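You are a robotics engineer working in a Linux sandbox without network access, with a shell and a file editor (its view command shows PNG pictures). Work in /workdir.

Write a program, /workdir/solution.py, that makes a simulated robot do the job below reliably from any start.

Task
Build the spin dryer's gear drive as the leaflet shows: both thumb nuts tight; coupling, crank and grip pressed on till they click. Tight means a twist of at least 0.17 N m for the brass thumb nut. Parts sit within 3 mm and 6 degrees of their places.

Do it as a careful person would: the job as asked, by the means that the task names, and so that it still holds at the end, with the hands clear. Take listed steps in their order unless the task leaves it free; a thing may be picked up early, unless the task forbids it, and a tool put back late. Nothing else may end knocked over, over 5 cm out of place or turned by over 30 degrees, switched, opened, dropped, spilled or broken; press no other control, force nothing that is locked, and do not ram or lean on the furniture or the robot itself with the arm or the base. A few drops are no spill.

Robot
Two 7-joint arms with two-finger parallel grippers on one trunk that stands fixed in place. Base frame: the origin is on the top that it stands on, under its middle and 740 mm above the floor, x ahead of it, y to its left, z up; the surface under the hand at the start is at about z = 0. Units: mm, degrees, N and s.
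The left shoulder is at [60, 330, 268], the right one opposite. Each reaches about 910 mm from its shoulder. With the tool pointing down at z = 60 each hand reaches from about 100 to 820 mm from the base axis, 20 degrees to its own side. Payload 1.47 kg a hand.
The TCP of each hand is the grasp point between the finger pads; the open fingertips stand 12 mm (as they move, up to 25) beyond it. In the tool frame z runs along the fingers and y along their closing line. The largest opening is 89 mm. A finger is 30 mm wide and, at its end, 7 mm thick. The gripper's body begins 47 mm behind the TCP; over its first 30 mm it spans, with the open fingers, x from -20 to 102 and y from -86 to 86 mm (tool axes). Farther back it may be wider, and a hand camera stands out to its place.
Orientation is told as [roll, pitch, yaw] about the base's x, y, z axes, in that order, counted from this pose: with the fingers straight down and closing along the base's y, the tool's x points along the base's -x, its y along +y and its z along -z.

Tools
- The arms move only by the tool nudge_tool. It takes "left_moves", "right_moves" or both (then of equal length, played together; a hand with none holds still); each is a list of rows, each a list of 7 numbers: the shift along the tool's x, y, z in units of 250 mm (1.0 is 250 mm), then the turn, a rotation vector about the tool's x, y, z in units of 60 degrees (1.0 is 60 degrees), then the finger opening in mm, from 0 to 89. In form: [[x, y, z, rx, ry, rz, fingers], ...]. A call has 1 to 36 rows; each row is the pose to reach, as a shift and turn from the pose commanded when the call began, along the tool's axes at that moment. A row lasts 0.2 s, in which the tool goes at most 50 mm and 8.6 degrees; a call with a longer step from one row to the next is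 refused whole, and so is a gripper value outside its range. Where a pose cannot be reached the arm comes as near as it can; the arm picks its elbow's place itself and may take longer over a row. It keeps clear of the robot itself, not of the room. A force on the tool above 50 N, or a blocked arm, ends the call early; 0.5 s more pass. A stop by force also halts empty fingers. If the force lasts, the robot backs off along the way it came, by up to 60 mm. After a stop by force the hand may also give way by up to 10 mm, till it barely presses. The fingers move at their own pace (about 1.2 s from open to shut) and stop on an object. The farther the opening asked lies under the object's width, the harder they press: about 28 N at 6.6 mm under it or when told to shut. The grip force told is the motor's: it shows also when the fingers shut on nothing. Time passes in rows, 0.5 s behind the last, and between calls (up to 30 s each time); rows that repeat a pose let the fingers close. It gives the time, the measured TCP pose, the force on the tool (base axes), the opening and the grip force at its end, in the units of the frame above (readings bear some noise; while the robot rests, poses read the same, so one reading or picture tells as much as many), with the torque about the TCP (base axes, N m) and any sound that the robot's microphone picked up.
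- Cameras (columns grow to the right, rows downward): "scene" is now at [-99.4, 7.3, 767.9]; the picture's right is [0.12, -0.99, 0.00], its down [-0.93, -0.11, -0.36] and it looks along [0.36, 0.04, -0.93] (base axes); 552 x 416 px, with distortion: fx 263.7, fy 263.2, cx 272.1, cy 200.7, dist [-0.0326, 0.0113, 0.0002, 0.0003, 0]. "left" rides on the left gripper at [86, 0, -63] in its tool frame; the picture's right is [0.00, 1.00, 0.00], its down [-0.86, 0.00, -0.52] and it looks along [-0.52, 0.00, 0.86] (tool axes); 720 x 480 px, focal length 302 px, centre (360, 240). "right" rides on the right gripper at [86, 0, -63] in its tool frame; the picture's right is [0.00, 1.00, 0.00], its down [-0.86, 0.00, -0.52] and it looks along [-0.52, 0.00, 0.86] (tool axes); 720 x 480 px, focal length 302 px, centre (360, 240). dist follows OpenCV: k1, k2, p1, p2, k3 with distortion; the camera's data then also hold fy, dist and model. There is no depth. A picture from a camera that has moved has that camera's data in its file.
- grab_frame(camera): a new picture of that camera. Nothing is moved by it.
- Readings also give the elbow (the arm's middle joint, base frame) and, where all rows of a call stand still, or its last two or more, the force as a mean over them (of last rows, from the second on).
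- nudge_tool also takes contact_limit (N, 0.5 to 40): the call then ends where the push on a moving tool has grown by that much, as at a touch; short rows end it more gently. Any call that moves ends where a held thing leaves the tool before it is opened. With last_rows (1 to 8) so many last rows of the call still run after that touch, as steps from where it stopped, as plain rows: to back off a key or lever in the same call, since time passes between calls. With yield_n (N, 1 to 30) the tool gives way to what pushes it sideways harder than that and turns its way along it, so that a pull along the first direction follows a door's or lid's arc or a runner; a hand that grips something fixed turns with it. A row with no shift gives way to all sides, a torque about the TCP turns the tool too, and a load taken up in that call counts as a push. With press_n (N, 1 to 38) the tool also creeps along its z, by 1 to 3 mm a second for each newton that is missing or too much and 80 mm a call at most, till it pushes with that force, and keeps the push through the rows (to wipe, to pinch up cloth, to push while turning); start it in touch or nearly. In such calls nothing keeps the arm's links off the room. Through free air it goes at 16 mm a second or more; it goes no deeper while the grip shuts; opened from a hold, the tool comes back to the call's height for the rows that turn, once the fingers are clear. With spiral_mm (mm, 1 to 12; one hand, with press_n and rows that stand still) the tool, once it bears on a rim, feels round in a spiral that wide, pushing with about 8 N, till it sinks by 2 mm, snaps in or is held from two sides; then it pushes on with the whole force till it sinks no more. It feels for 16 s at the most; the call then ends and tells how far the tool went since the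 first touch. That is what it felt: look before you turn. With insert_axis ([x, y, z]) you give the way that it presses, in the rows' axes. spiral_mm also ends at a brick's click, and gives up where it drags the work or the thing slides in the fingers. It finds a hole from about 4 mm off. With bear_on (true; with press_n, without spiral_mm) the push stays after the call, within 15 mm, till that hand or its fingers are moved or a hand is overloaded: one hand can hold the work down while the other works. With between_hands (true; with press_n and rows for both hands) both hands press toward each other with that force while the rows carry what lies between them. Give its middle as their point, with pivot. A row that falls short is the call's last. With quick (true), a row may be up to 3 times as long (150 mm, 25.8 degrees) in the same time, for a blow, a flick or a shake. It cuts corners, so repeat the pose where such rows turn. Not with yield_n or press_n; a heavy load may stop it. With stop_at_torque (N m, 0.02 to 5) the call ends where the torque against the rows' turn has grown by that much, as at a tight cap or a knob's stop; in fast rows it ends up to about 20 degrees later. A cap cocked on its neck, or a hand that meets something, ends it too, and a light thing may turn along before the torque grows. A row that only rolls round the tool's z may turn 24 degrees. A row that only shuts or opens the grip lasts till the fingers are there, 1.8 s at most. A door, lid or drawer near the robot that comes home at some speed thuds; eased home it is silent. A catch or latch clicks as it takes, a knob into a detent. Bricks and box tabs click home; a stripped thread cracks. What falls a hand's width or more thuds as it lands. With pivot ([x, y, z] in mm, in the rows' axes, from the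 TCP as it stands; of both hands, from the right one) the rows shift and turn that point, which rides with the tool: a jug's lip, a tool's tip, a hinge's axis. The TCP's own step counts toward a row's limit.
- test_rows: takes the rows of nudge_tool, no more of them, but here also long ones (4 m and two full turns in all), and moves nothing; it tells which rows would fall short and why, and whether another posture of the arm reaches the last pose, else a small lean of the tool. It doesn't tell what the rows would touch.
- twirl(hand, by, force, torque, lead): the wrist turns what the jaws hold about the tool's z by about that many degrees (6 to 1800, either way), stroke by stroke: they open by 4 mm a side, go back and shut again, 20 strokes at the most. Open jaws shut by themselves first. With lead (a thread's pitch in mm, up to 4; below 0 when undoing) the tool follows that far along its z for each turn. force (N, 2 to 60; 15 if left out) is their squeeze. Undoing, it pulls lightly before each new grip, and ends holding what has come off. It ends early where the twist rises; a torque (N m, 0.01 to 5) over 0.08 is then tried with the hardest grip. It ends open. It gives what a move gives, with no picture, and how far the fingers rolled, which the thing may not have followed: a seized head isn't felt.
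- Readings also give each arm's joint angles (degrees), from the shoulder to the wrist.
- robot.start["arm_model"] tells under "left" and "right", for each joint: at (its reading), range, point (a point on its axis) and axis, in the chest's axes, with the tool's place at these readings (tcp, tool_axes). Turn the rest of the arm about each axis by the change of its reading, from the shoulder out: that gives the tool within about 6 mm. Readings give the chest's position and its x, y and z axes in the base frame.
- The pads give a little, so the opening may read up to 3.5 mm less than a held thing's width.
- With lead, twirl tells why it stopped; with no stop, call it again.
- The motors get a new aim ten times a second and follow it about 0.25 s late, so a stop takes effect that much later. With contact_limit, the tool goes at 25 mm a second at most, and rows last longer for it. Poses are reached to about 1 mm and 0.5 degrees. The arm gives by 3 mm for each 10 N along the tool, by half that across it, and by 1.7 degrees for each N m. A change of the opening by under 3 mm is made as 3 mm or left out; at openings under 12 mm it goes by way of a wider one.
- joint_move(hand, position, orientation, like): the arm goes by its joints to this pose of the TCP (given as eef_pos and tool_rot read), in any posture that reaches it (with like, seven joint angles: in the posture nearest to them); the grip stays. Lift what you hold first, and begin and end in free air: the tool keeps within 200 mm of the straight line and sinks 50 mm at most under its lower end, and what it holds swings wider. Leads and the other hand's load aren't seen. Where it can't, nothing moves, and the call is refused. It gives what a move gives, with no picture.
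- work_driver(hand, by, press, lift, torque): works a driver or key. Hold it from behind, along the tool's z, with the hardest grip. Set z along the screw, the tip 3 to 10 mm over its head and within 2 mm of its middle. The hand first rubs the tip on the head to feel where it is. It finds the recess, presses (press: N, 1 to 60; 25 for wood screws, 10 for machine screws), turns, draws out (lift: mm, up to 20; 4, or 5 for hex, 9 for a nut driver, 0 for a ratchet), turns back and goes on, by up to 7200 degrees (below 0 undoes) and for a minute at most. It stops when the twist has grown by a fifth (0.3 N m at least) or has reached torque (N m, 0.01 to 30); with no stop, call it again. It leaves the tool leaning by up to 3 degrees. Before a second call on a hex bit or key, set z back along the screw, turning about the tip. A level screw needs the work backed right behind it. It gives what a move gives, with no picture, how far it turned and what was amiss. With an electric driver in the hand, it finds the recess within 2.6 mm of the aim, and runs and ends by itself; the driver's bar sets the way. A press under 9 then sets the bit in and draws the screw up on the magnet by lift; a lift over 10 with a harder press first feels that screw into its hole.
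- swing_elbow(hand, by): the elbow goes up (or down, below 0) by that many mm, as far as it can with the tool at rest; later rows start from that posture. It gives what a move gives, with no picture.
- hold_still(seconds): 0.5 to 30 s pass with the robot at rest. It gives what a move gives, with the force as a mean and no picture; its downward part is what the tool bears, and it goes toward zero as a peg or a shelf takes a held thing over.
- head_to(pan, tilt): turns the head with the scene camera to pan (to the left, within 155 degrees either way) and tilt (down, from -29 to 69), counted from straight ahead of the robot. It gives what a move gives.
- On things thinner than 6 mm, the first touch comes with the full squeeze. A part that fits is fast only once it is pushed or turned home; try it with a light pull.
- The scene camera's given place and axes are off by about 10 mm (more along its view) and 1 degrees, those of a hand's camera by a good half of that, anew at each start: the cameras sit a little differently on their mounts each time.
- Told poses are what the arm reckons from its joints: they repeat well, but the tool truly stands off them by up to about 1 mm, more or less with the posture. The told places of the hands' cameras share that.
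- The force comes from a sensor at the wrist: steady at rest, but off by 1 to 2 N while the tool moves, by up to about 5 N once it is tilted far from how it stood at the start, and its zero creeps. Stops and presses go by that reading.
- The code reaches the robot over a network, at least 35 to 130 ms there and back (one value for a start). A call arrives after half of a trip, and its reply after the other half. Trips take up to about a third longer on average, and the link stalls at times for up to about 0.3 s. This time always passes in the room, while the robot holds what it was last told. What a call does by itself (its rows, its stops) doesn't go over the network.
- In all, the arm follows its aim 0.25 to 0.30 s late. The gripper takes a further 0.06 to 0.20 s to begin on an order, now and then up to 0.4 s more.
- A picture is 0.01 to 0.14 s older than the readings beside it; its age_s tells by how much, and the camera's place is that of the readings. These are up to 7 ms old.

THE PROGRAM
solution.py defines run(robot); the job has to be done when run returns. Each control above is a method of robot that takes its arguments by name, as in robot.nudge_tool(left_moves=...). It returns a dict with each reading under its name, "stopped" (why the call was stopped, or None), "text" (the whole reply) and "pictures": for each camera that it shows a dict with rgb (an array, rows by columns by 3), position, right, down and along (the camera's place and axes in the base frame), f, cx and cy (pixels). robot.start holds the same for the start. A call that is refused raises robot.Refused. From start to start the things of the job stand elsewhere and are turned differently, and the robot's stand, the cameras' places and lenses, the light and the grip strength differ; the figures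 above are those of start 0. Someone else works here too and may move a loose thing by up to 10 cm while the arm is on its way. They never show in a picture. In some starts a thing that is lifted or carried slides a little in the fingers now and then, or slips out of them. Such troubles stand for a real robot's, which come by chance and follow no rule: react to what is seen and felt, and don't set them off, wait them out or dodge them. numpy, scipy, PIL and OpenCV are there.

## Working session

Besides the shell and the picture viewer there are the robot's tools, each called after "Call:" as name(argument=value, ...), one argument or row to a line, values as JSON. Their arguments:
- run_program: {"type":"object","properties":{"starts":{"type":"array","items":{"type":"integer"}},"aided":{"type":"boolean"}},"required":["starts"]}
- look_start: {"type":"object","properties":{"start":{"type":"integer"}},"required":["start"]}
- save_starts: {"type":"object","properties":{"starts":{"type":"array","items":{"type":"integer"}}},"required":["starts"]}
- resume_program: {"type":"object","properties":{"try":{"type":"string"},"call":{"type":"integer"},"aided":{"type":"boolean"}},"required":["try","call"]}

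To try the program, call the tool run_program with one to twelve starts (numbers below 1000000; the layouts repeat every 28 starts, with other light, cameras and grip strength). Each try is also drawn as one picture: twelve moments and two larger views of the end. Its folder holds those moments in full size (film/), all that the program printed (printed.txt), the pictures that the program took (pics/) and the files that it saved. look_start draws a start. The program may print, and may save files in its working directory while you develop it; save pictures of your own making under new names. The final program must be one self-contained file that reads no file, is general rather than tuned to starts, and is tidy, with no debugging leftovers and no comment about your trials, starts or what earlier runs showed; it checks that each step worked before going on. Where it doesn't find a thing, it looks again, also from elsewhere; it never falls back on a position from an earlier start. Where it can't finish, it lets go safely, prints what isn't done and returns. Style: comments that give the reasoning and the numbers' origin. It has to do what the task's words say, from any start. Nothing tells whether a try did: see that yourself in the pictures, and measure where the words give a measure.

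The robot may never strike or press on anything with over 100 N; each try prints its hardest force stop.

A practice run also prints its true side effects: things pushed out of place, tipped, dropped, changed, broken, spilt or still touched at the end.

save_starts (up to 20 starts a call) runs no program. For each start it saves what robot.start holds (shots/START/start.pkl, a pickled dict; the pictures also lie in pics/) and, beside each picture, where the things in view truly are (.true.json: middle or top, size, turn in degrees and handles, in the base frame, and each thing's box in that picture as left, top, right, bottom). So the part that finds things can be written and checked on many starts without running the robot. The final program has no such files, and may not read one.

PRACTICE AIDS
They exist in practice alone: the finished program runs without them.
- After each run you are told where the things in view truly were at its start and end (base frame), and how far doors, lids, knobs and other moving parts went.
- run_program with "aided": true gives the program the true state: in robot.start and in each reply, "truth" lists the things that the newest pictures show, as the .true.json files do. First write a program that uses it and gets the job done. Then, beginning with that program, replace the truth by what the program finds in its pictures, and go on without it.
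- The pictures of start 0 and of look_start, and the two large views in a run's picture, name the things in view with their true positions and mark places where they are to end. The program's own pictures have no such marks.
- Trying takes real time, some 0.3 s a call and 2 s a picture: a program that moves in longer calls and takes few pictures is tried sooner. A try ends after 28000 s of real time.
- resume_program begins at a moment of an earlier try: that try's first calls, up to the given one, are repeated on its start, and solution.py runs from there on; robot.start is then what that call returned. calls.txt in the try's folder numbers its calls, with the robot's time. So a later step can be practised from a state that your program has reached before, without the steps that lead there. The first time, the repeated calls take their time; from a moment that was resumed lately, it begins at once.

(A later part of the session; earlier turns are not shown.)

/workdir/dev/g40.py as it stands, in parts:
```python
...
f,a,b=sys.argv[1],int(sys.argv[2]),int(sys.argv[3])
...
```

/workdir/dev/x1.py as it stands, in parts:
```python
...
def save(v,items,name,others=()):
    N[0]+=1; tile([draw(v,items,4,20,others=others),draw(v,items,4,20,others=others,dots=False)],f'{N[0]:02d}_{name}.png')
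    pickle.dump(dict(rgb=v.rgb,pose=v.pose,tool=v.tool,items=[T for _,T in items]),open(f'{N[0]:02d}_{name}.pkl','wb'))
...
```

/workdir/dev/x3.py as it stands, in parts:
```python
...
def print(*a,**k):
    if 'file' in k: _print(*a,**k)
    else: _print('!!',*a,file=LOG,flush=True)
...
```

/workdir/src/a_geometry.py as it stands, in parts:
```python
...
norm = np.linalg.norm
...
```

```bash
cd /workdir && cat src/i_fitting.py
```

```text
# ---------------------------------------------------------------------------------------------
# Building the drive
# ---------------------------------------------------------------------------------------------

# For each part, from the stack of measured heights: x and z of its seat on the base (the grip's on
# the crank), how far above that its pin ends, and how far above it a light push may leave it.
SEATS = {
    "pinion": (PIN_X["pinion"], 12, 24, 2.5),
    "white": (PIN_X["white"], 12, 32.5, 2.5),
    "spacer": (PIN_X["yellow"], PLATE_TOP, 30, 2.5),
    "yellow": (PIN_X["yellow"], 23, 17, 2.5),
    "bridge": (0, PILLAR_TOP, 40.5, 2.5),
    "nut": (STUD_X, 52, 11, 8),  # its thread takes 6 mm above the bridge
    "coupling": (PIN_X["pinion"], 59, 9, 8.5),
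    "crank": (PIN_X["yellow"], 74, 11, 6),
    "grip": (CRANK_ARM, 12.5, 25, 15),
}
PRESSED = {"coupling": 16, "crank": 12.2, "grip": 37.9}  # and the height on which to press them
FASTENED = ("nut", *PRESSED)
MESHES = {"white": ("pinion", 0), "yellow": ("white", 0.5)}  # its 12-toothed mate, its own phase


def fit_to_mount(part, G, width, within):
    """Whether the tool at G has a part by its proper hold, and along its axis to within that angle."""
    return tilt(G) > 180 - within and norm(G[:2, 3]) < 16 and width < part.kind.hold[0] + 5


class Fitter(Handler):
    TIGHT = 0.26  # N m: half as much again as the task asks, for the wrist reads to about 0.04

    def __init__(self, robot):
        super().__init__(robot)
        self.aimed = False  # whether the crank has been seen to point as in the leaflet

    def part(self, key):
        return next(p for p in self.parts if p.key == key)

    def spin(self, T):
        return heading((inv(self.base.pose) @ T)[:, 0])

    def mark_spin(self, key):
        part = self.part(key)
        return np.angle(part.votes) / (2 * np.pi) * part.kind.mark[1]

    def seat(self, part):
        x, z = SEATS[part.key][:2]
        host = self.part("crank") if part.key == "grip" else self.base
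        return host.pose @ shift(-x if part is self.part("nut") else x, 0, z)

    def spins(self, part):
        """The turns on its seat with which a part goes on."""
        if part.key in MESHES:
            # The mate stands towards +x: where it shows a tooth, this gear has to show a gap.
            mate, phase = MESHES[part.key]
            mate_teeth = (self.mark_spin(mate) - 180) / 30
            return (np.arange(round(360 / part.kind.pitch)) + 0.5 - mate_teeth - phase) * part.kind.pitch
        if part.key == "crank":
            return [180 + self.mark_spin("yellow")]
        return range(0, 360, 15) if part.kind.round else [0]

    def rate_mounting(self, side, part, holds, width, most=36):
        """The worth of mounting a part, for each of these tool poses in its frame and each spin."""
        spins = self.spins(part)
        spins = spins[::max(1, len(spins) // most)]
        goals = [self.seat(part) @ turn(z=a) @ G for G in holds for a in spins]
        return self.rate(side, goals, width + 8, [part]).reshape(len(holds), -1)

    def next_holds(self, part, rest, side):
        width, holds = super().next_holds(part, rest, side)
        if tilt(rest) < 10 and not part.kind.round:  # the hand's turn on it is then its turn over the base
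            holds = holds[[self.rate_mounting(side, part, holds, width).argmax()]]
        return width, holds

    def fit_arm(self, part):
        """The side whose arm can mount a part best, and the worth that is good enough for that."""
        width, holds, _ = grasps(part, shift(z=100), *part.kind.hold)
        holds = [G for G in holds if G[2, 2] < -0.99 and abs(G[1, 0]) < 0.01]
        best = {side: self.rate_mounting(side, part, holds, width, 12).max() for side in self.arms}
        side = max(best, key=best.get)
        if best[side] <= 0:
            raise Trouble(f"no hand can get to the {part.kind.name}'s place")
        return side, min(8, 0.7 * best[side])

    def ways_to_take(self, part, fit_side, enough, cramped):
        """(merit, side, hold, width, opening): best such that it can be mounted as held, else set down better."""
        choices = []
        for (width, holds, drawbacks), side in itertools.product(all_grasps(part, cramped), self.arms):
            opening = width + (7 if cramped else 16)
            # A fallen part may lie against a pin, which would get between the fingers too.
            worth = self.rate(side, part.pose @ holds, (opening, width + 2) if part.fallen else opening, [part])
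            far = norm(self.base.pose[:3, 3] - SHOULDER[side]) / 100  # the far arm has to push the other one aside
            plumb = [k for k, G in enumerate(holds)
                     if worth[k] >= enough and fit_to_mount(part, G, width, 5) and tilt(part.pose) < 10]
            mounting = self.rate_mounting(side, part, holds[plumb], width, 6).max(1) if plumb else []
            choices += [(100 + min(worth[k], m, 14) + (worth[k] + m) / 20 - far, side, holds[k], width, opening)
                        for k, m in zip(plumb, mounting) if m >= enough]
            if any(choice[0] > 50 for choice in choices):
                continue
            places = self.spots(part, {side, fit_side})
            detour = far / 2 + 8 * (side != fit_side and tilt(part.pose) < 10)  # few places suit both arms
            for k in [k for k in np.argsort(drawbacks - worth) if worth[k] > 0][:12]:
                goals = places @ hovering(rest_for(part.kind, holds[k]), holds[k], width) @ holds[k]
                setting = self.rate(side, goals, width + 16, [part]).max()
                if setting > 0:
                    choices.append((min(worth[k], setting, 18) - drawbacks[k] - detour, side, holds[k], width, opening))
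        return choices

    def pick(self, part, fit_side, enough):
        choices = self.ways_to_take(part, fit_side, enough, cramped=False)
        if not choices:
            self.attempt(self.scout)
            choices = self.ways_to_take(part, fit_side, enough, cramped=True)
        if not choices:
            return self.drag(part)
        whim = 4 * np.clip(len(part.stations) - 2, 0, 3)  # if it has been moved in vain, other grasps get their turn
        _, side, *grasp = max(choices, key=lambda choice: choice[0] + whim * RANDOM.random())
        self.take(self.arms[side], part, *grasp)

    def gets_shut_in(self, part, side):
        """Whether a part can be taken now, but not once the drive has grown beside it."""
        if part.pose is None or norm((part.pose - self.base.pose)[:3, 3]) > 220:
            return False
        self.planned = [(p.body, self.seat(p) @ turn(z=self.spins(p)[0])) for p in self.parts[:self.parts.index(part)]]
        later = self.ways_to_take(part, side, np.inf, cramped=False)
        self.planned = []
        return not later and bool(self.ways_to_take(part, side, np.inf, cramped=True))

    def move_out(self, part, side):
        """Do whatever comes next to get a part into the open."""
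        if self.loaded_arm():
            self.set_down(self.loaded_arm(), side)
        elif part.pose is None:
            self.look_for(part)
        else:
            self.pick(part, side, np.inf)

    def look_for(self, part):
        """Find a lost part. One that fell may lie on anything near, or may have dropped onto its pin."""
        places = [at for at in [*part.trail[::-1], self.base.pose[:3, 3]]
                  if part.fallen and all(norm((at - done)[:2]) > 90 for done in part.circled)]
        if not places:
            part.circled = []
            return self.search([self.study(arm) for arm in self.arms.values()
                                if part.trail and norm(arm.pose[:3, 3] - part.last_place) < 300])
        part.circled.append(places[0])
        views = self.circle(places[0])
        on_top = [(score * self.credit(key, T), key, T) for view in views for score, key, T in self.spot(view, [part])]
        on_pin = [self.seat(part) @ shift(z=up) @ turn(z=self.spins(part)[0]) for up in (0, SEATS[part.key][3] - 2)]
        found = free_sightings(views, part.key, places[0], self.things(), [T for *_, T in on_top] + on_pin)
        score, T = max(((score * self.credit(part.key, T), T) for score, T in found), key=lambda one: one[0], default=(0, None))
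        if score < self.SURE:  # if it has rolled far, only one picture may show it
            self.assign([one for one in on_top if one[0] > self.SURE], [part])
            return
        self.settle(part, T)
        on = inv(self.seat(part)) @ part.pose
        if norm(on[:2, 3]) < 3 and tilt(on) < 8 and on[2, 3] < SEATS[part.key][3] + 2.5:
            self.inspect(views[-1], part)
            part.done = part.key not in FASTENED

    def regard_base(self, view, hiding=()):
        """Measure the base, and with it what is on it, as this arm in this posture sees it."""
        placed = [p for p in self.parts if p.placed]
        fixed = [p for p in placed if p.done and p.key not in ("crank", "grip")]
        # The base is screwed down, so each fit begins amid the earlier ones and their errors don't add up.
        self.base_fits.append(self.base.pose)
        usual = np.median(self.base_fits[1:] or self.base_fits, axis=0)
        reset = shift(*usual[:2, 3]) @ turn(z=heading(usual[:, 0])) @ inv(self.base.pose)
        T = view.fit(FITTINGS, reset @ self.base.pose, [1, 1, 0.3, 0, 0, 0.3],
                     riders=[(p.kind.plain, reset @ self.seat(p)) for p in fixed],
                     others=[*hiding, *[(p.body, p.pose) for p in placed if p not in fixed]])
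        for p in placed + [self.base]:
            p.pose = T @ inv(self.base.pose) @ p.pose
        for part in [p for p in placed if p.kind.mark]:
            self.regard_mark(view, part, [*hiding, *self.things([part])])

    def regard_mark(self, view, part, others):
        """Teeth are faint in one picture, so all pictures vote on them, the newer ones more."""
        (mark, pitch), shares = part.kind.mark, np.arange(8) / 8
        fits = [view.match(mark, framed(self.base.pose, part.pose) @ turn(z=s * pitch), others) for s in shares]
        part.votes = 0.7 * part.votes + np.dot(fits, np.exp(2j * np.pi * shares))

    def regard_crank(self, view, hiding):
        """The crank turns freely and sags on its shaft by 2 or 3 degrees, which moves its pin."""
        crank = self.part("crank")
        others = [*hiding, *self.things([crank, self.part("grip")])]
        seat = framed(turn(z=heading(crank.pose[:, 0])), self.seat(crank))
        fits = [view.fit(crank.body, seat @ turn(z=a) @ turn(y=sag), [0.5, 0, 0, 0, 2, 3], seat, others, reach=4)
                for a in (0, -3, 3, -6, 6) for sag in (1, 3.5)]
        crank.pose = max(fits, key=lambda U: view.match(crank.body, U, others))

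    def mount(self, arm, spin):
        part, (_, _, entry, slack) = arm.load[0], SEATS[arm.load[0].key]

        def goal(up=0.0):
            return self.seat(part) @ shift(z=up) @ turn(z=spin) @ inv(arm.load[1])

        part.attempts += 1
        self.come_over(arm, goal())
        stands = [goal(entry + 12)]
        if part.key == "bridge":  # right over its place it would hide the whole base
            stands = [stands[0] @ shift(y=y) for y in (-45, 45)]
        arm.go(stands[np.argmax(self.rate(arm.side, stands, arm.opening))], mm=5, contact_limit=6)
        view = arm.look()
        hiding = [(part.body, self.regard_load(arm, view))]
        self.regard_base(view, hiding)
        if part.key == "grip":
            self.regard_crank(view, hiding)
        if norm((goal(entry + 12) - arm.pose)[:2, 3]) > 5:
            arm.go(goal(entry + 12), mm=5, contact_limit=6)
        arm.go(goal(entry + 3), mm=2, degrees=4, contact_limit=6)
        arm.clicked = False
        self.insert(arm, goal()[2, 3], slack)
        if part.key == "bridge":
            self.take_up_play(arm)
        if part.key == "crank":  # the leaflet has it point over the nut; the gears turn with it
            self.twist(arm, np.linspace(0, wrap(180 - self.spin(arm.pose @ arm.load[1])), 12).clip(-45, 45), repeat=2)
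        if part.key in PRESSED:  # above about 22 N a part slides in the fingers
            arm.push(19, arm.pose[2, 3] - goal()[2, 3] + 8)
        self.feel_load(arm)
        part.pose = framed(turn(z=heading((arm.pose @ arm.load[1])[:, 0])), self.seat(part))
        part.placed, part.votes, part.done, arm.load = True, 0j, arm.clicked, None
        arm.set_fingers(arm.opening + 8)
        self.leave(arm)
        if not part.done:
            self.inspect(arm.look(), part)
            part.done = part.key not in FASTENED

    def take_up_play(self, arm):
        """Slide the bridge against its studs, towards the pinion.

        The crank's weight will tip its shaft the other way as far as the bridge lets it, and a millimetre
        there makes over three at the grip. The hand gives way by as much as the arm is bent, for any
        twist would wedge the bridge between the studs.
        """
        eased = shift(*arm.force * [0.15, 0.15, 0.3]) @ arm.pose @ turn(z=-1.7 * arm.torque[2])
        arm.line(shift(*2 * self.base.pose[:3, 0]) @ eased, mm=0.5)

    def twist(self, arm, angles, repeat=0, **options):
        """Turn the load about its own axis."""
        held = arm.load[1]
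        arm.play([arm.pose @ held @ turn(z=a) @ inv(held) for a in [*angles] + [angles[-1]] * repeat], **options)

    def insert(self, arm, seat_z, slack):
        """Lower the load onto its pin, feeling for the pin and for the gaps between teeth."""
        part = arm.load[0]
        swing = {"white": 7, "yellow": 6, "bridge": 1, "crank": 14}.get(part.key, 4)  # over half a tooth
        for wide, way in itertools.product((1, 2, 1), ("lower", "spiral", "twist")):
            if way == "lower":
                way_down = self.seat(part)[:3, 2] * (seat_z - 3 - arm.pose[2, 3])
                arm.line(shift(*way_down) @ arm.pose, mm=2, contact_limit=4)
            elif way == "spiral":
                arm.play([arm.pose] * 3, press_n=8, spiral_mm=1 + wide)
            else:
                self.twist(arm, wide * swing * np.sin(np.linspace(0, 2 * np.pi, 25)), press_n=5)
            self.feel_load(arm)
            # The arm gives by 0.3 mm for each newton, which its readings don't show.
            if arm.pose[2, 3] - seat_z < slack or arm.clicked:
                return
        raise Trouble(f"the {part.kind.name} won't go on")

    def inspect(self, view, part):
        """See that a part is on its pin, and how far above its seat."""
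        part.placed = False
        self.regard_base(view, [(part.body, part.pose)])
        if part.key == "grip":
            self.regard_crank(view, [(part.body, part.pose)])
        others, seat, (*_, slack) = self.things([part]), self.seat(part), SEATS[part.key]
        stand = seat @ turn(z=heading((inv(seat) @ part.pose)[:, 0])) @ turn(y=2 * (part.key == "crank"))
        loose = [1, 1, 3, 1, 1, 3] if part.key == "grip" else [0.4, 0.4, 3, 0, 2 * (part.key == "crank"), 3]
        fits = [view.fit(part.body, stand @ shift(z=up), loose, stand, others, reach=reach)
                for up in np.arange(0, slack + 10, 3) for reach in (4, 10)]
        T = max(fits, key=lambda U: view.match(part.body, U, others))
        if view.match(part.body, T, others) < self.THERE:
            part.lose(T[:3, 3], fallen=True)
            raise Trouble(f"the {part.kind.name} is not on its pin")
        part.pose, height = T, T[2, 3] - seat[2, 3]
        if height > slack + 2.5:  # a picture from above tells a height to about that
            raise Trouble(f"the {part.kind.name} sits too high")
        part.placed = True
        if part.kind.mark:
            self.regard_mark(view, part, others)
        return height

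    def find_again(self, view, part, first):
        if part.placed:
            self.inspect(view, part)
        else:
            super().find_again(view, part, first)

    def best_hand(self, part, goals, opening):
        worth = {side: self.rate(side, goals, opening, [part]) for side in self.arms}
        # A hand that is over the part already may as well stay as it is.
        _, side, k = max((w - min(norm(self.arms[side].pose - above(goals[k], self.RISE)), 30) / 10, side, k)
                         for side in worth for k, w in enumerate(worth[side]))
        if worth[side][k] <= 0:
            raise Trouble(f"no hand can get to the {part.kind.name}")
        return self.arms[side], goals[k]

    def press(self, part):
        """Press a part home with the shut fingertips, which lie across one of the coupling's dogs."""
        goals = [part.pose @ turn(z=a) @ shift(z=PRESSED[part.key] + 4 + fingertip(0)) @ TOOL_DOWN
                 for a in range(30, 360, 60)]
        arm, goal = self.best_hand(part, goals, 0)
        self.reach_for(arm, part, goal, 0, looks=1)
        arm.clicked = False
        arm.line(shift(z=-10) @ arm.pose, mm=1.5, contact_limit=4)
        arm.push(44, SEATS[part.key][3] + 3)  # the robot stops by itself at 50 N
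        part.done = arm.clicked
        self.leave(arm)
        if not part.done:
            raise Trouble(f"the {part.kind.name} has not clicked")

    def free_rolls(self, arm, nut, opening):
        """The ends of the longest stroke, of up to 168 degrees, that wrist and room allow."""
        rolls = np.arange(-168, 169, 12)
        Q = arm.joints + np.outer(SENSE[arm.side] * rolls, np.eye(7)[6])
        free = (abs(Q[:, 6]) < 165) & (self.air(arm.side, Q, hand_balls(opening), [nut], close=True).min(1) > 4)
        first = rolls[~free & (rolls < 0)].max(initial=-180) + 12
        last = rolls[~free & (rolls > 0)].min(initial=180) - 12
        stroke = min(last - first, 168)
        if stroke < 36:
            raise Trouble("there is no room to turn the nut")
        first = np.clip(-stroke // 2, first, last - stroke)
        self.make_room(arm, Q[(rolls >= first) & (rolls <= first + stroke)])
        return first, first + stroke

    def screw(self, nut):
        """Run a nut down in quick strokes, then tighten it with the hardest grip."""
        width, low, _ = nut.kind.hold
        goals = [nut.pose @ turn(z=a) @ shift(z=low + fingertip(width)) @ TOOL_DOWN for a in range(0, 360, 15)]
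        arm, goal = self.best_hand(nut, goals, width + 9)
        self.reach_for(arm, nut, goal, width + 9)
        roll, (first, last) = 0, self.free_rolls(arm, nut, width + 13)
        turns, push = SEATS["nut"][3] + 1, 0.6  # the thread's pitch is 1 mm; the push, in mm, makes about 2 N

        def grip_anew(back, rise):
            shares = np.linspace(0, 1, int(np.ceil(abs(back) / 24)) + 1).tolist() + [1] * 3
            arm.play([arm.pose @ shift(z=-s * rise) @ turn(z=s * back) for s in shares], [width + 9] * (len(shares) - 1) + [0])
            if arm.stopped or abs(arm.opening - width) > 3:
                raise Trouble(f"the fingers lost the nut: {arm.stopped}")

        for k in range(int(360 * turns / (last - first)) + 1):
            grip_anew(first - roll, push if k else 0)
            start, stroke = arm.pose, last - first
            shares = np.linspace(0, 1, int(np.ceil(stroke / 24)) + 1)[1:].tolist() + [1]
            arm.play([start @ shift(z=s * (stroke / 360 + push)) @ turn(z=s * stroke) for s in shares], stop_at_torque=0.15)
            roll = first + (heading((inv(start) @ arm.pose)[:, 0]) + 6) % 360 - 6
            if arm.stopped:
                break
        for _ in range(4):
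            grip_anew(first - roll, 0)
            start = arm.pose
            twist = arm.tighten(min(last - first, 90), self.TIGHT)
            roll = first + heading((inv(start) @ arm.pose)[:, 0])
            if twist > 0.8 * self.TIGHT:
                break
        else:
            nut.placed = False  # its thread has not taken: it is lifted off and set on anew
            raise Trouble("the nut does not get tight")
        self.leave(arm)
        nut.done = self.inspect(arm.look(), nut) < 3.5
        if not nut.done:
            raise Trouble("the nut binds before it is down")

    def advance(self, part):
        """Do whatever comes next for this part."""
        arm = self.loaded_arm()
        if part.placed:
            return self.screw(part) if part.key == "nut" else self.press(part)
        if part.pose is None and not arm:
            return self.look_for(part)
        fit_side, enough = self.fit_arm(part)
        if not arm:
            return self.pick(part, fit_side, enough)
        G = inv(arm.load[1])
        worth = self.rate_mounting(arm.side, part, [G], arm.opening)[0]
        # A part that lay aslant may have shifted as the fingers shut: it is stood up and taken anew.
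        sits_well = fit_to_mount(part, G, arm.opening, 12) and tilt(part.lay) < 10
        if sits_well and worth.max() >= 0.6 * enough and part.attempts < 2:
            self.mount(arm, self.spins(part)[np.argmax(worth)])
        else:
            self.set_down(arm, fit_side)

    def aim_crank(self, play):
        """See whether the crank points over the nut, as in the leaflet; if not, turn it by its grip."""
        grip, crank = self.part("grip"), self.part("crank")
        width, low, _ = grip.kind.hold
        goals = [shift(*self.seat(grip)[:3, 3]) @ turn(z=a) @ shift(z=low + 5 + fingertip(width)) @ TOOL_DOWN
                 for a in range(0, 360, 15)]
        arm, goal = self.best_hand(grip, goals, width + 16)
        self.reach_for(arm, grip, goal, width + 16, looks=0)
        view, before = arm.look(), self.seat(grip)
        self.regard_base(view)
        self.regard_crank(view, [(grip.body, before)])
        grip.pose, miss = self.seat(grip), wrap(180 - self.spin(crank.pose))
        self.aimed = abs(miss) < 1 + 0.8 * play  # the task's 3 mm at the grip are 2.8 degrees
        if self.aimed:
            return
        arm.go(shift(*(grip.pose - before)[:3, 3]) @ goal, mm=5, contact_limit=6)
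        arm.set_fingers(0)
        shaft = self.seat(crank)
        swing = shaft @ turn(z=miss + np.sign(miss) * play) @ inv(shaft)
        arm.line(framed(arm.pose, swing @ arm.pose), mm=2, contact_limit=8)
        crank.pose, grip.pose = swing @ crank.pose, swing @ grip.pose
        self.leave(arm)

    def attempt(self, step, *arguments):
        """Do a step; if it goes wrong, say why, get the hands clear and return the reason."""
        try:
            step(*arguments)
        except (Trouble, self.robot.Refused) as trouble:
            print(trouble)
            if isinstance(trouble, Blocked) and "held thing" not in str(trouble):
                self.shunned.append(self.errand)
            if step != self.leave:
                for arm in self.arms.values():
                    self.attempt(self.leave, arm)
            return str(trouble)

    def persist(self, finished, most, step, *arguments):
        """Repeat a step till finished(), so many times at most, and not beyond ten alike troubles."""
        troubles, self.shunned = [], []
        while not finished() and len(troubles) < most and all(troubles.count(one) < 10 for one in troubles if one):
            if self.bumps:  # the room is not as it was seen, so it isn't safe to go on
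                break
            troubles.append(self.attempt(step, *arguments))
        return finished()

    def build(self):
        if all(self.attempt(self.survey) for _ in range(2)):
            return
        near_side = min(SHOULDER, key=lambda side: norm(SHOULDER[side] - self.base.pose[:3, 3]))
        for part in self.parts[1:]:
            if self.gets_shut_in(part, near_side):
                self.persist(lambda: part.stations and part.pose is not None, 12, self.move_out, part, near_side)
                self.let_go()
        for part in self.parts:
            # A part takes two to ten steps; one that has rolled into a corner, many more.
            if not self.persist(lambda: part.done, 80, self.advance, part):
                return
            part.pose = framed(part.pose, self.seat(part))
        for play in np.linspace(0, 2, 6):  # the pins' play can swallow a small turn, so each goes a little farther
            if not self.aimed:
                self.attempt(self.aim_crank, play)

    def let_go(self):
        """Leave nothing in the hands: failing a better place, a part is lowered right where it is."""
        for arm in self.arms.values():
            for _ in range(3):
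                if arm.load:
                    self.attempt(self.set_down, arm, arm.side)
            if arm.load:
                arm.clear_z, arm.load = arm.pose[2, 3], None
                arm.line(shift(z=-arm.clear_z) @ arm.pose, mm=5, contact_limit=4)
                arm.set_fingers(arm.opening + 16)
                self.attempt(self.leave, arm)
```

View /workdir/runs/065_start283/film.png

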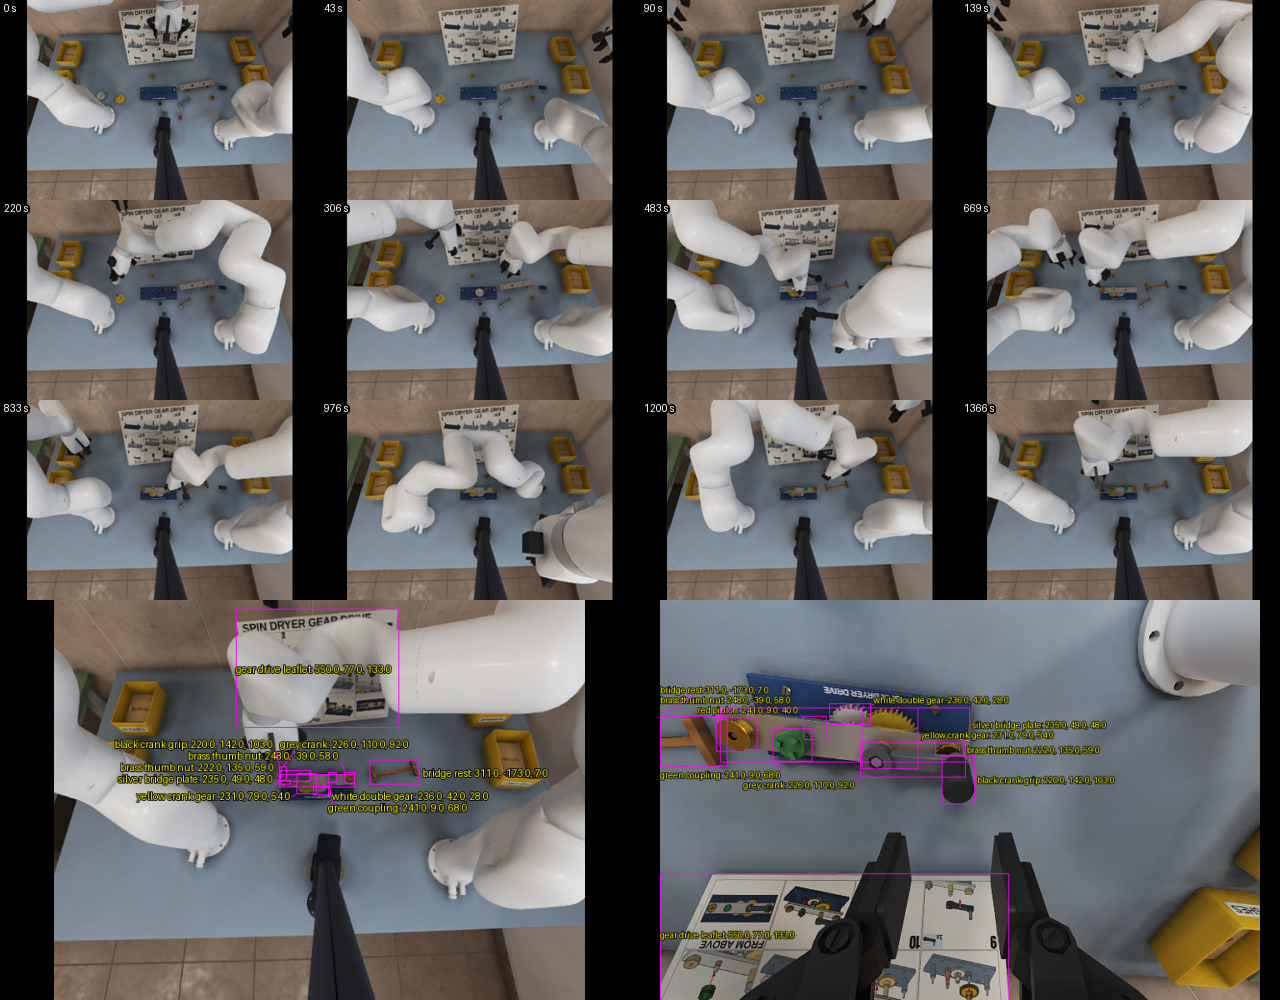

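View /workdir/runs/065_start280/film.png

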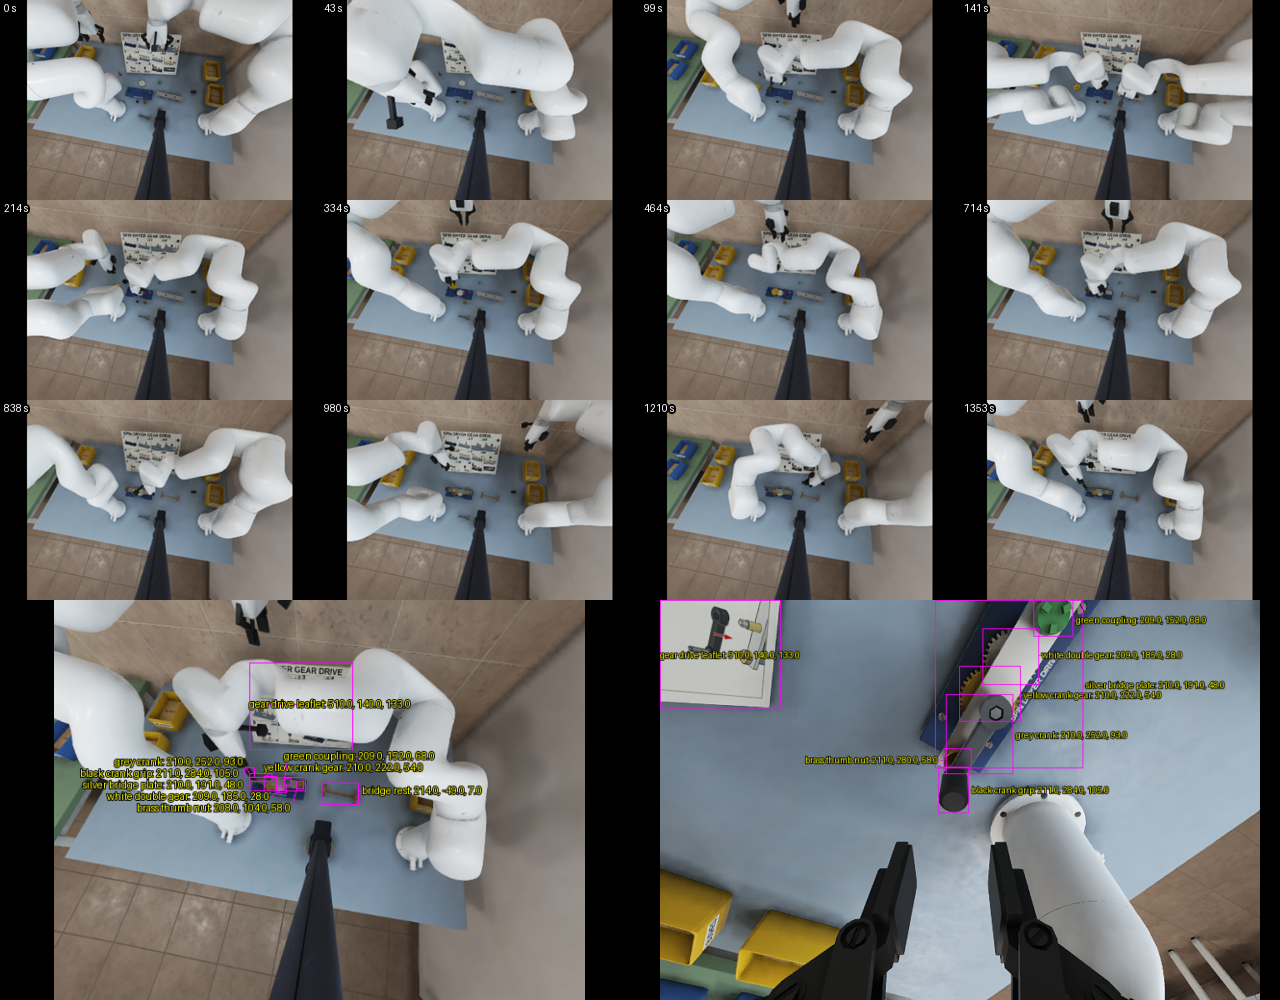

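```bash
cd /workdir && cat > /tmp/m65.py <<'E'
import numpy as np
# start: nutA(crank side), nutB, bridge, yellow, coupling, crank, grip
D={280:[(211,280,58),(208,104,58),(210,191,48),(210,222,54),(209,152,68),(210,252,93),(211,284,105)],
281:[(342,-180,58),(351,-356,58),(347,-269,48),(345,-238,54),(348,-308,67),(343,-208,93),(342,-176,105)],
282:[(266,-83,59),(244,-258,58),(255,-172,48),(259,-141,54),(250,-210,68),(262,-111,93),(266,-79,105)],
283:[(222,135,59),(248,-39,58),(235,49,48),(231,79,54),(241,9,68),(226,110,92),(220,142,103)],
284:[(330,347,58),(313,172,58),(321,259,48),(324,289,54),(318,220,68),(327,320,93),(330,351,105)],
285:[(321,-213,58),(321,-389,58),(321,-302,48),(321,-271,54),(321,-341,67),(322,-241,93),(323,-209,105)],
286:[(271,25,58),(312,-146,58),(292,-61,48),(285,-31,54),(301,-99,67),(277,-2,93),(270,29,105)],
287:[(307,-214,58),(320,-390,58),(313,-303,48),(311,-272,54),(316,-342,67),(310,-242,93),(308,-210,105)],
288:[(315,-185,58),(349,-358,58),(332,-272,48),(326,-242,54),(340,-310,67),(320,-212,93),(314,-181,105)],
289:[(294,-184,59),(312,-359,58),(303,-272,48),(300,-241,54),(307,-311,68),(297,-211,93),(294,-179,105)]}
for s,P in D.items():
    P=np.array(P,float); m=(P[0]+P[1])[:2]/2; u=(P[0]-P[1])[:2]; u/=np.linalg.norm(u); v=np.array([-u[1],u[0]])
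    print(s,' '.join('%s(%.1f,%.1f,%d)'%(n,(p[:2]-m)@u,(p[:2]-m)@v,p[2]) for n,p in zip(['bridge','yellow','coupl','crank','grip'],P[2:])))
E
python /tmp/m65.py; grep -n "PIN_X =\|CRANK_ARM =\|STUD_X =" src/*.py; ls runs/065_start283; head -5 runs/065_start283/calls.txt | cut -c1-400; ls runs/065_start283/pics | wc -l
```

```text
280 bridge(-1.0,-0.5,48) yellow(30.0,0.0,54) coupl(-40.0,-0.2,68) crank(60.0,0.5,93) grip(92.0,0.1,105)
281 bridge(-1.0,-0.4,48) yellow(30.0,-0.0,54) coupl(-40.0,0.5,67) crank(60.1,0.4,93) grip(92.1,-0.2,105)
282 bridge(-1.5,-0.2,48) yellow(29.8,-0.3,54) coupl(-39.8,0.0,68) crank(59.9,0.5,93) grip(92.2,0.5,105)
283 bridge(1.0,-0.1,48) yellow(31.3,-0.6,54) coupl(-39.5,-0.2,68) crank(62.6,-0.3,92) grip(95.2,0.9,103)
284 bridge(-0.5,0.4,48) yellow(29.6,0.4,54) coupl(-39.7,-0.3,68) crank(60.7,0.4,93) grip(91.9,0.4,105)
285 bridge(-1.0,0.0,48) yellow(30.0,0.0,54) coupl(-40.0,0.0,67) crank(60.0,-1.0,93) grip(92.0,-2.0,105)
286 bridge(-0.6,-0.4,48) yellow(30.2,-0.6,54) coupl(-39.7,-0.3,67) crank(60.3,0.5,93) grip(92.0,0.0,105)
287 bridge(-1.0,0.6,48) yellow(30.1,0.3,54) coupl(-40.1,0.5,67) crank(60.1,-0.9,93) grip(92.2,-1.3,105)
288 bridge(-0.5,0.1,48) yellow(30.1,0.2,54) coupl(-39.3,-0.4,67) crank(60.7,0.3,93) grip(92.3,0.2,105)
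289 bridge(-0.5,0.1,48) yellow(30.6,-0.1,54) coupl(-39.7,0.1,68) crank(60.8,-0.2,93) grip(92.9,-0.5,105)
src/b_things.py:22:PLATE_TOP, PILLAR_TOP, STUD_TOP, STUD_X = 10.0, 44.6, 63.0, 88.0
src/b_things.py:23:PIN_X = {"yellow": -29.95, "white": 6.55, "pinion": 39.9}
src/b_things.py:70:CRANK_ARM = 61.0
calls.txt
film
film.png
pics
printed.txt
solution.py
1 2.6 s nudge_tool
2 4.0 s nudge_tool
3 9.9 s joint_move
4 9.9 s grab_frame
5 17.2 s joint_move
212
```

```bash
cd /workdir && grep -n -E "press_n|spiral|stop_at_torque" runs/065_start283/calls.txt | cut -c1-160 | head -40; echo; cat dev/g40.py; ls runs/065_start280/pics/*scene.png; ls runs/065_start280/film
```

```text
import sys,glob,json,numpy as np
from PIL import Image,ImageDraw
f,a,b=sys.argv[1],int(sys.argv[2]),int(sys.argv[3])
ps=sorted(glob.glob(f'runs/{f}/pics/*.png'),key=lambda p:int(p.split('/')[-1].split('_')[0]))[3:]
calls=[l.split() for l in open(f'runs/{f}/calls.txt')]; grabs=[c for c in calls if c[3]=='grab_frame']; ims=[]
for p,g in zip(ps,grabs):
    n=int(p.split('/')[-1].split('_')[0])
    if a<=n<=b:
        j=json.load(open(p[:-3]+'json')); r,d,al=(np.array(j[k]) for k in('right','down','along'))
        x=-.856*d-.517*al; z=-.517*d+.856*al; tcp=np.array(j['position'])-86*x+63*z
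        print(p.split('/')[-1],'call',g[0],g[1],'tcp',tcp.round(),'z',z.round(2),'x',x.round(2)); im=Image.open(p).resize((360,240)); ImageDraw.Draw(im).text((3,3),p.split('/')[-1],fill='red'); ims.append(im)
W=Image.new('RGB',(1440,240*((len(ims)+3)//4)))
for k,im in enumerate(ims): W.paste(im,(k%4*360,k//4*240))
W.save('/tmp/a.png')
runs/065_start280/pics/000_scene.png
runs/065_start280/pics/028_scene.png
00_0s.png
01_43s.png
02_99s.png
03_141s.png
04_214s.png
05_334s.png
06_464s.png
07_714s.png
08_838s.png
09_980s.png
10_1210s.png
11_1353s.png
```

```bash
cd /workdir && cmp solution.py /tmp/solution_064.py && cmp solution.py runs/065_start283/solution.py && echo same; python dev/g40.py 065_start283 200 420
```

```text
same
201_right.png call 168 307.3 tcp [164.  32. 109.] z [ 0.  0. -1.] x [1. 0. 0.]
203_right.png call 170 312.8 tcp [164.  33.  29.] z [ 0.  0. -1.] x [ 1. -0.  0.]
206_right.png call 173 315.7 tcp [164.  32.  29.] z [-0.01  0.   -1.  ] x [ 1.   -0.   -0.01]
215_right.png call 181 327.4 tcp [229.  87.  82.] z [-0.01  0.01 -1.  ] x [ 0.15 -0.99 -0.01]
221_right.png call 187 338.6 tcp [229.  84. 119.] z [-0.    0.01 -1.  ] x [ 0.14 -0.99 -0.01]
226_right.png call 191 347.0 tcp [190. 258. 137.] z [-0.4   0.13 -0.91] x [ 0.86 -0.29 -0.42]
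228_right.png call 193 352.9 tcp [173. 263.  59.] z [-0.4   0.13 -0.91] x [ 0.86 -0.29 -0.42]
231_right.png call 196 357.3 tcp [173. 262.  59.] z [-0.4   0.14 -0.9 ] x [ 0.86 -0.28 -0.43]
239_right.png call 203 368.8 tcp [ 89. 150.  79.] z [-0.4  -0.15 -0.9 ] x [ 0.84  0.33 -0.43]
249_right.png call 212 387.6 tcp [ 90. 151. 136.] z [ 0.  0. -1.] x [-0.81 -0.59 -0.  ]
251_right.png call 214 393.6 tcp [ 90. 151.  56.] z [-0.01  0.   -1.  ] x [-0.81 -0.59  0.  ]
254_right.png call 217 397.8 tcp [ 90. 151.  56.] z [ 0.  0. -1.] x [-0.81 -0.59 -0.  ]
265_right.png call 227 413.6 tcp [231.  78. 107.] z [ 0. -0. -1.] x [ 0.28  0.96 -0.  ]
272_right.png call 233 439.0 tcp [225.  73. 151.] z [ 0.02  0.01 -1.  ] x [0.27 0.96 0.02]
278_left.png call 239 446.9 tcp [ 310. -170.  121.] z [ 0.    0.01 -1.  ] x [ 0.29 -0.96 -0.01]
280_left.png call 241 455.6 tcp [ 311. -172.   42.] z [ 0. -0. -1.] x [ 0.3  -0.95  0.  ]
284_left.png call 244 458.5 tcp [ 311. -172.   41.] z [-0.01 -0.   -1.  ] x [ 0.3  -0.95  0.  ]
296_left.png call 256 473.4 tcp [280.  54. 124.] z [-0. -0. -1.] x [ 0.15 -0.99  0.  ]
305_left.png call 264 507.1 tcp [235.  48. 149.] z [-0. -0. -1.] x [ 0.11 -0.99  0.  ]
310_left.png call 268 513.0 tcp [ 241. -262.  109.] z [-0.  0. -1.] x [-1.    0.02  0.  ]
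312_left.png call 270 517.9 tcp [ 241. -262.   29.] z [-0.  0. -1.] x [-1.    0.02  0.  ]
315_left.png call 273 521.0 tcp [ 243. -263.   29.] z [ 0.  0. -1.] x [-1.    0.01 -0.  ]
334_left.png call 291 542.6 tcp [223. 135. 105.] z [-0.    0.01 -1.  ] x [ 0.81 -0.59 -0.01]
339_left.png call 296 549.8 tcp [224. 136. 161.] z [-0. -0. -1.] x [ 0.81 -0.59 -0.  ]
345_right.png call 302 559.1 tcp [223. 136. 166.] z [-0.  0. -1.] x [ 0.63 -0.78 -0.  ]
347_right.png call 304 563.7 tcp [222. 136.  87.] z [-0.  0. -1.] x [ 0.63 -0.78 -0.  ]
381_right.png call 335 666.2 tcp [222. 134. 165.] z [-0. -0. -1.] x [ 0.52  0.85 -0.  ]
387_left.png call 340 675.4 tcp [348.  96. 109.] z [-0.  0. -1.] x [-0.87 -0.5   0.  ]
389_left.png call 342 680.4 tcp [345.  97.  29.] z [ 0. -0. -1.] x [-0.87 -0.5  -0.  ]
391_left.png call 344 683.0 tcp [344.  97. 109.] z [ 0. -0. -1.] x [-0.87 -0.5  -0.  ]
397_right.png call 350 694.7 tcp [346. 186. 108.] z [-0. -0. -1.] x [-1.  0.  0.]
399_right.png call 352 699.5 tcp [347. 186.  28.] z [ 0.    0.01 -1.  ] x [-1.  0. -0.]
402_right.png call 355 702.5 tcp [347. 187.  28.] z [-0. -0. -1.] x [-1.   -0.01  0.  ]
416_right.png call 368 718.8 tcp [248. -38. 104.] z [-0.    0.01 -1.  ] x [-0.6   0.8   0.01]
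```

```bash
cd /workdir && sed -n 254,266p runs/065_start283/calls.txt; python - <<'E'
from PIL import Image
n=['305_left','339_left','345_right','381_right']
W=Image.new('RGB',(1440,960))
for k,p in enumerate(n): W.paste(Image.open(f'/workdir/runs/065_start283/pics/{p}.png'),(k%2*720,k//2*480))
W.save('/tmp/b.png')
E
python dev/g40.py 065_start280 215 380
```

```text
254 470.1 s joint_move
255 473.3 s nudge_tool
256 473.4 s grab_frame
257 477.1 s nudge_tool
258 479.1 s nudge_tool
259 482.8 s nudge_tool
260 501.0 s nudge_tool
261 503.4 s nudge_tool
262 504.8 s nudge_tool
263 507.0 s nudge_tool
264 507.1 s grab_frame
265 509.6 s nudge_tool
266 511.4 s joint_move
217_left.png call 182 373.6 tcp [392. 176. 119.] z [ 0.29  0.49 -0.82] x [-0.87  0.5   0.  ]
222_left.png call 187 385.5 tcp [393. 185. 119.] z [ 0.29  0.49 -0.82] x [-0.87  0.5  -0.  ]
230_right.png call 194 403.2 tcp [398. 153. 120.] z [-0.   -0.01 -1.  ] x [ 0.02  1.   -0.01]
239_left.png call 202 422.2 tcp [388. 175. 118.] z [ 0.29  0.5  -0.82] x [-0.87  0.5  -0.  ]
250_right.png call 212 450.0 tcp [379. 222. 120.] z [ 0.54 -0.2  -0.82] x [ 0.34  0.94 -0.  ]
253_right.png call 215 457.2 tcp [379. 222. 120.] z [ 0.54 -0.2  -0.82] x [ 0.34  0.94 -0.  ]
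257_left.png call 218 464.1 tcp [437. 194. 331.] z [ 0.  0. -1.] x [ 0.94 -0.34  0.  ]
259_left.png call 220 466.9 tcp [436. 194. 331.] z [-0.  0. -1.] x [0.77 0.64 0.  ]
262_left.png call 223 473.1 tcp [436. 192. 330.] z [ 0. -0. -1.] x [ 0.17 -0.98  0.  ]
266_left.png call 227 480.1 tcp [276. 509. 331.] z [ 0. -0. -1.] x [ 0.17 -0.98  0.  ]
269_right.png call 230 484.0 tcp [260.  16. 331.] z [-0. -0. -1.] x [ 0.5   0.87 -0.  ]
271_right.png call 232 488.2 tcp [ 437. -193.  330.] z [ 0. -0. -1.] x [-0.77  0.64 -0.  ]
274_left.png call 234 494.1 tcp [323. 427. 330.] z [-0.   -0.01 -1.  ] x [ 0.18  0.98 -0.01]
277_right.png call 237 500.1 tcp [129.  63. 330.] z [-0.  0. -1.] x [ 0.94  0.34 -0.  ]
280_right.png call 240 504.8 tcp [215. -47. 120.] z [-0. -0. -1.] x [ 0.1   0.99 -0.  ]
282_right.png call 242 513.8 tcp [216. -46.  42.] z [-0. -0. -1.] x [ 0.1   0.99 -0.  ]
285_right.png call 245 517.0 tcp [215. -47.  41.] z [ 0.01  0.   -1.  ] x [0.1  0.99 0.  ]
298_right.png call 257 533.8 tcp [255. 191. 125.] z [ 0.01  0.   -1.  ] x [0.02 1.   0.  ]
306_right.png call 264 551.7 tcp [210. 189. 152.] z [ 0.01  0.   -1.  ] x [0.02 1.   0.  ]
311_right.png call 269 561.9 tcp [137. 136. 109.] z [ 0.  0. -1.] x [-1.  0. -0.]
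313_right.png call 271 566.7 tcp [139. 136.  28.] z [ 0. -0. -1.] x [-1.  0. -0.]
316_right.png call 274 569.9 tcp [139. 135.  29.] z [ 0. -0. -1.] x [-1.  0. -0.]
328_right.png call 285 586.2 tcp [211. 280. 105.] z [-0. -0. -1.] x [-0.88 -0.48  0.01]
333_right.png call 290 593.8 tcp [210. 280. 161.] z [ 0.01 -0.   -1.  ] x [-0.88 -0.47 -0.  ]
337_right.png call 294 602.6 tcp [210. 281. 166.] z [ 0.  0. -1.] x [ 0.48 -0.87 -0.  ]
339_right.png call 296 607.4 tcp [210. 280.  87.] z [-0.01 -0.   -1.  ] x [ 0.49 -0.87 -0.  ]
373_right.png call 327 709.0 tcp [212. 280. 167.] z [ 0.    0.01 -1.  ] x [0.16 0.99 0.01]
378_right.png call 331 715.6 tcp [118.  18. 110.] z [-0.42  0.   -0.91] x [ 0.91 -0.01 -0.42]
380_right.png call 333 720.4 tcp [102.  19.  32.] z [-0.42 -0.   -0.91] x [ 0.91  0.   -0.42]
```

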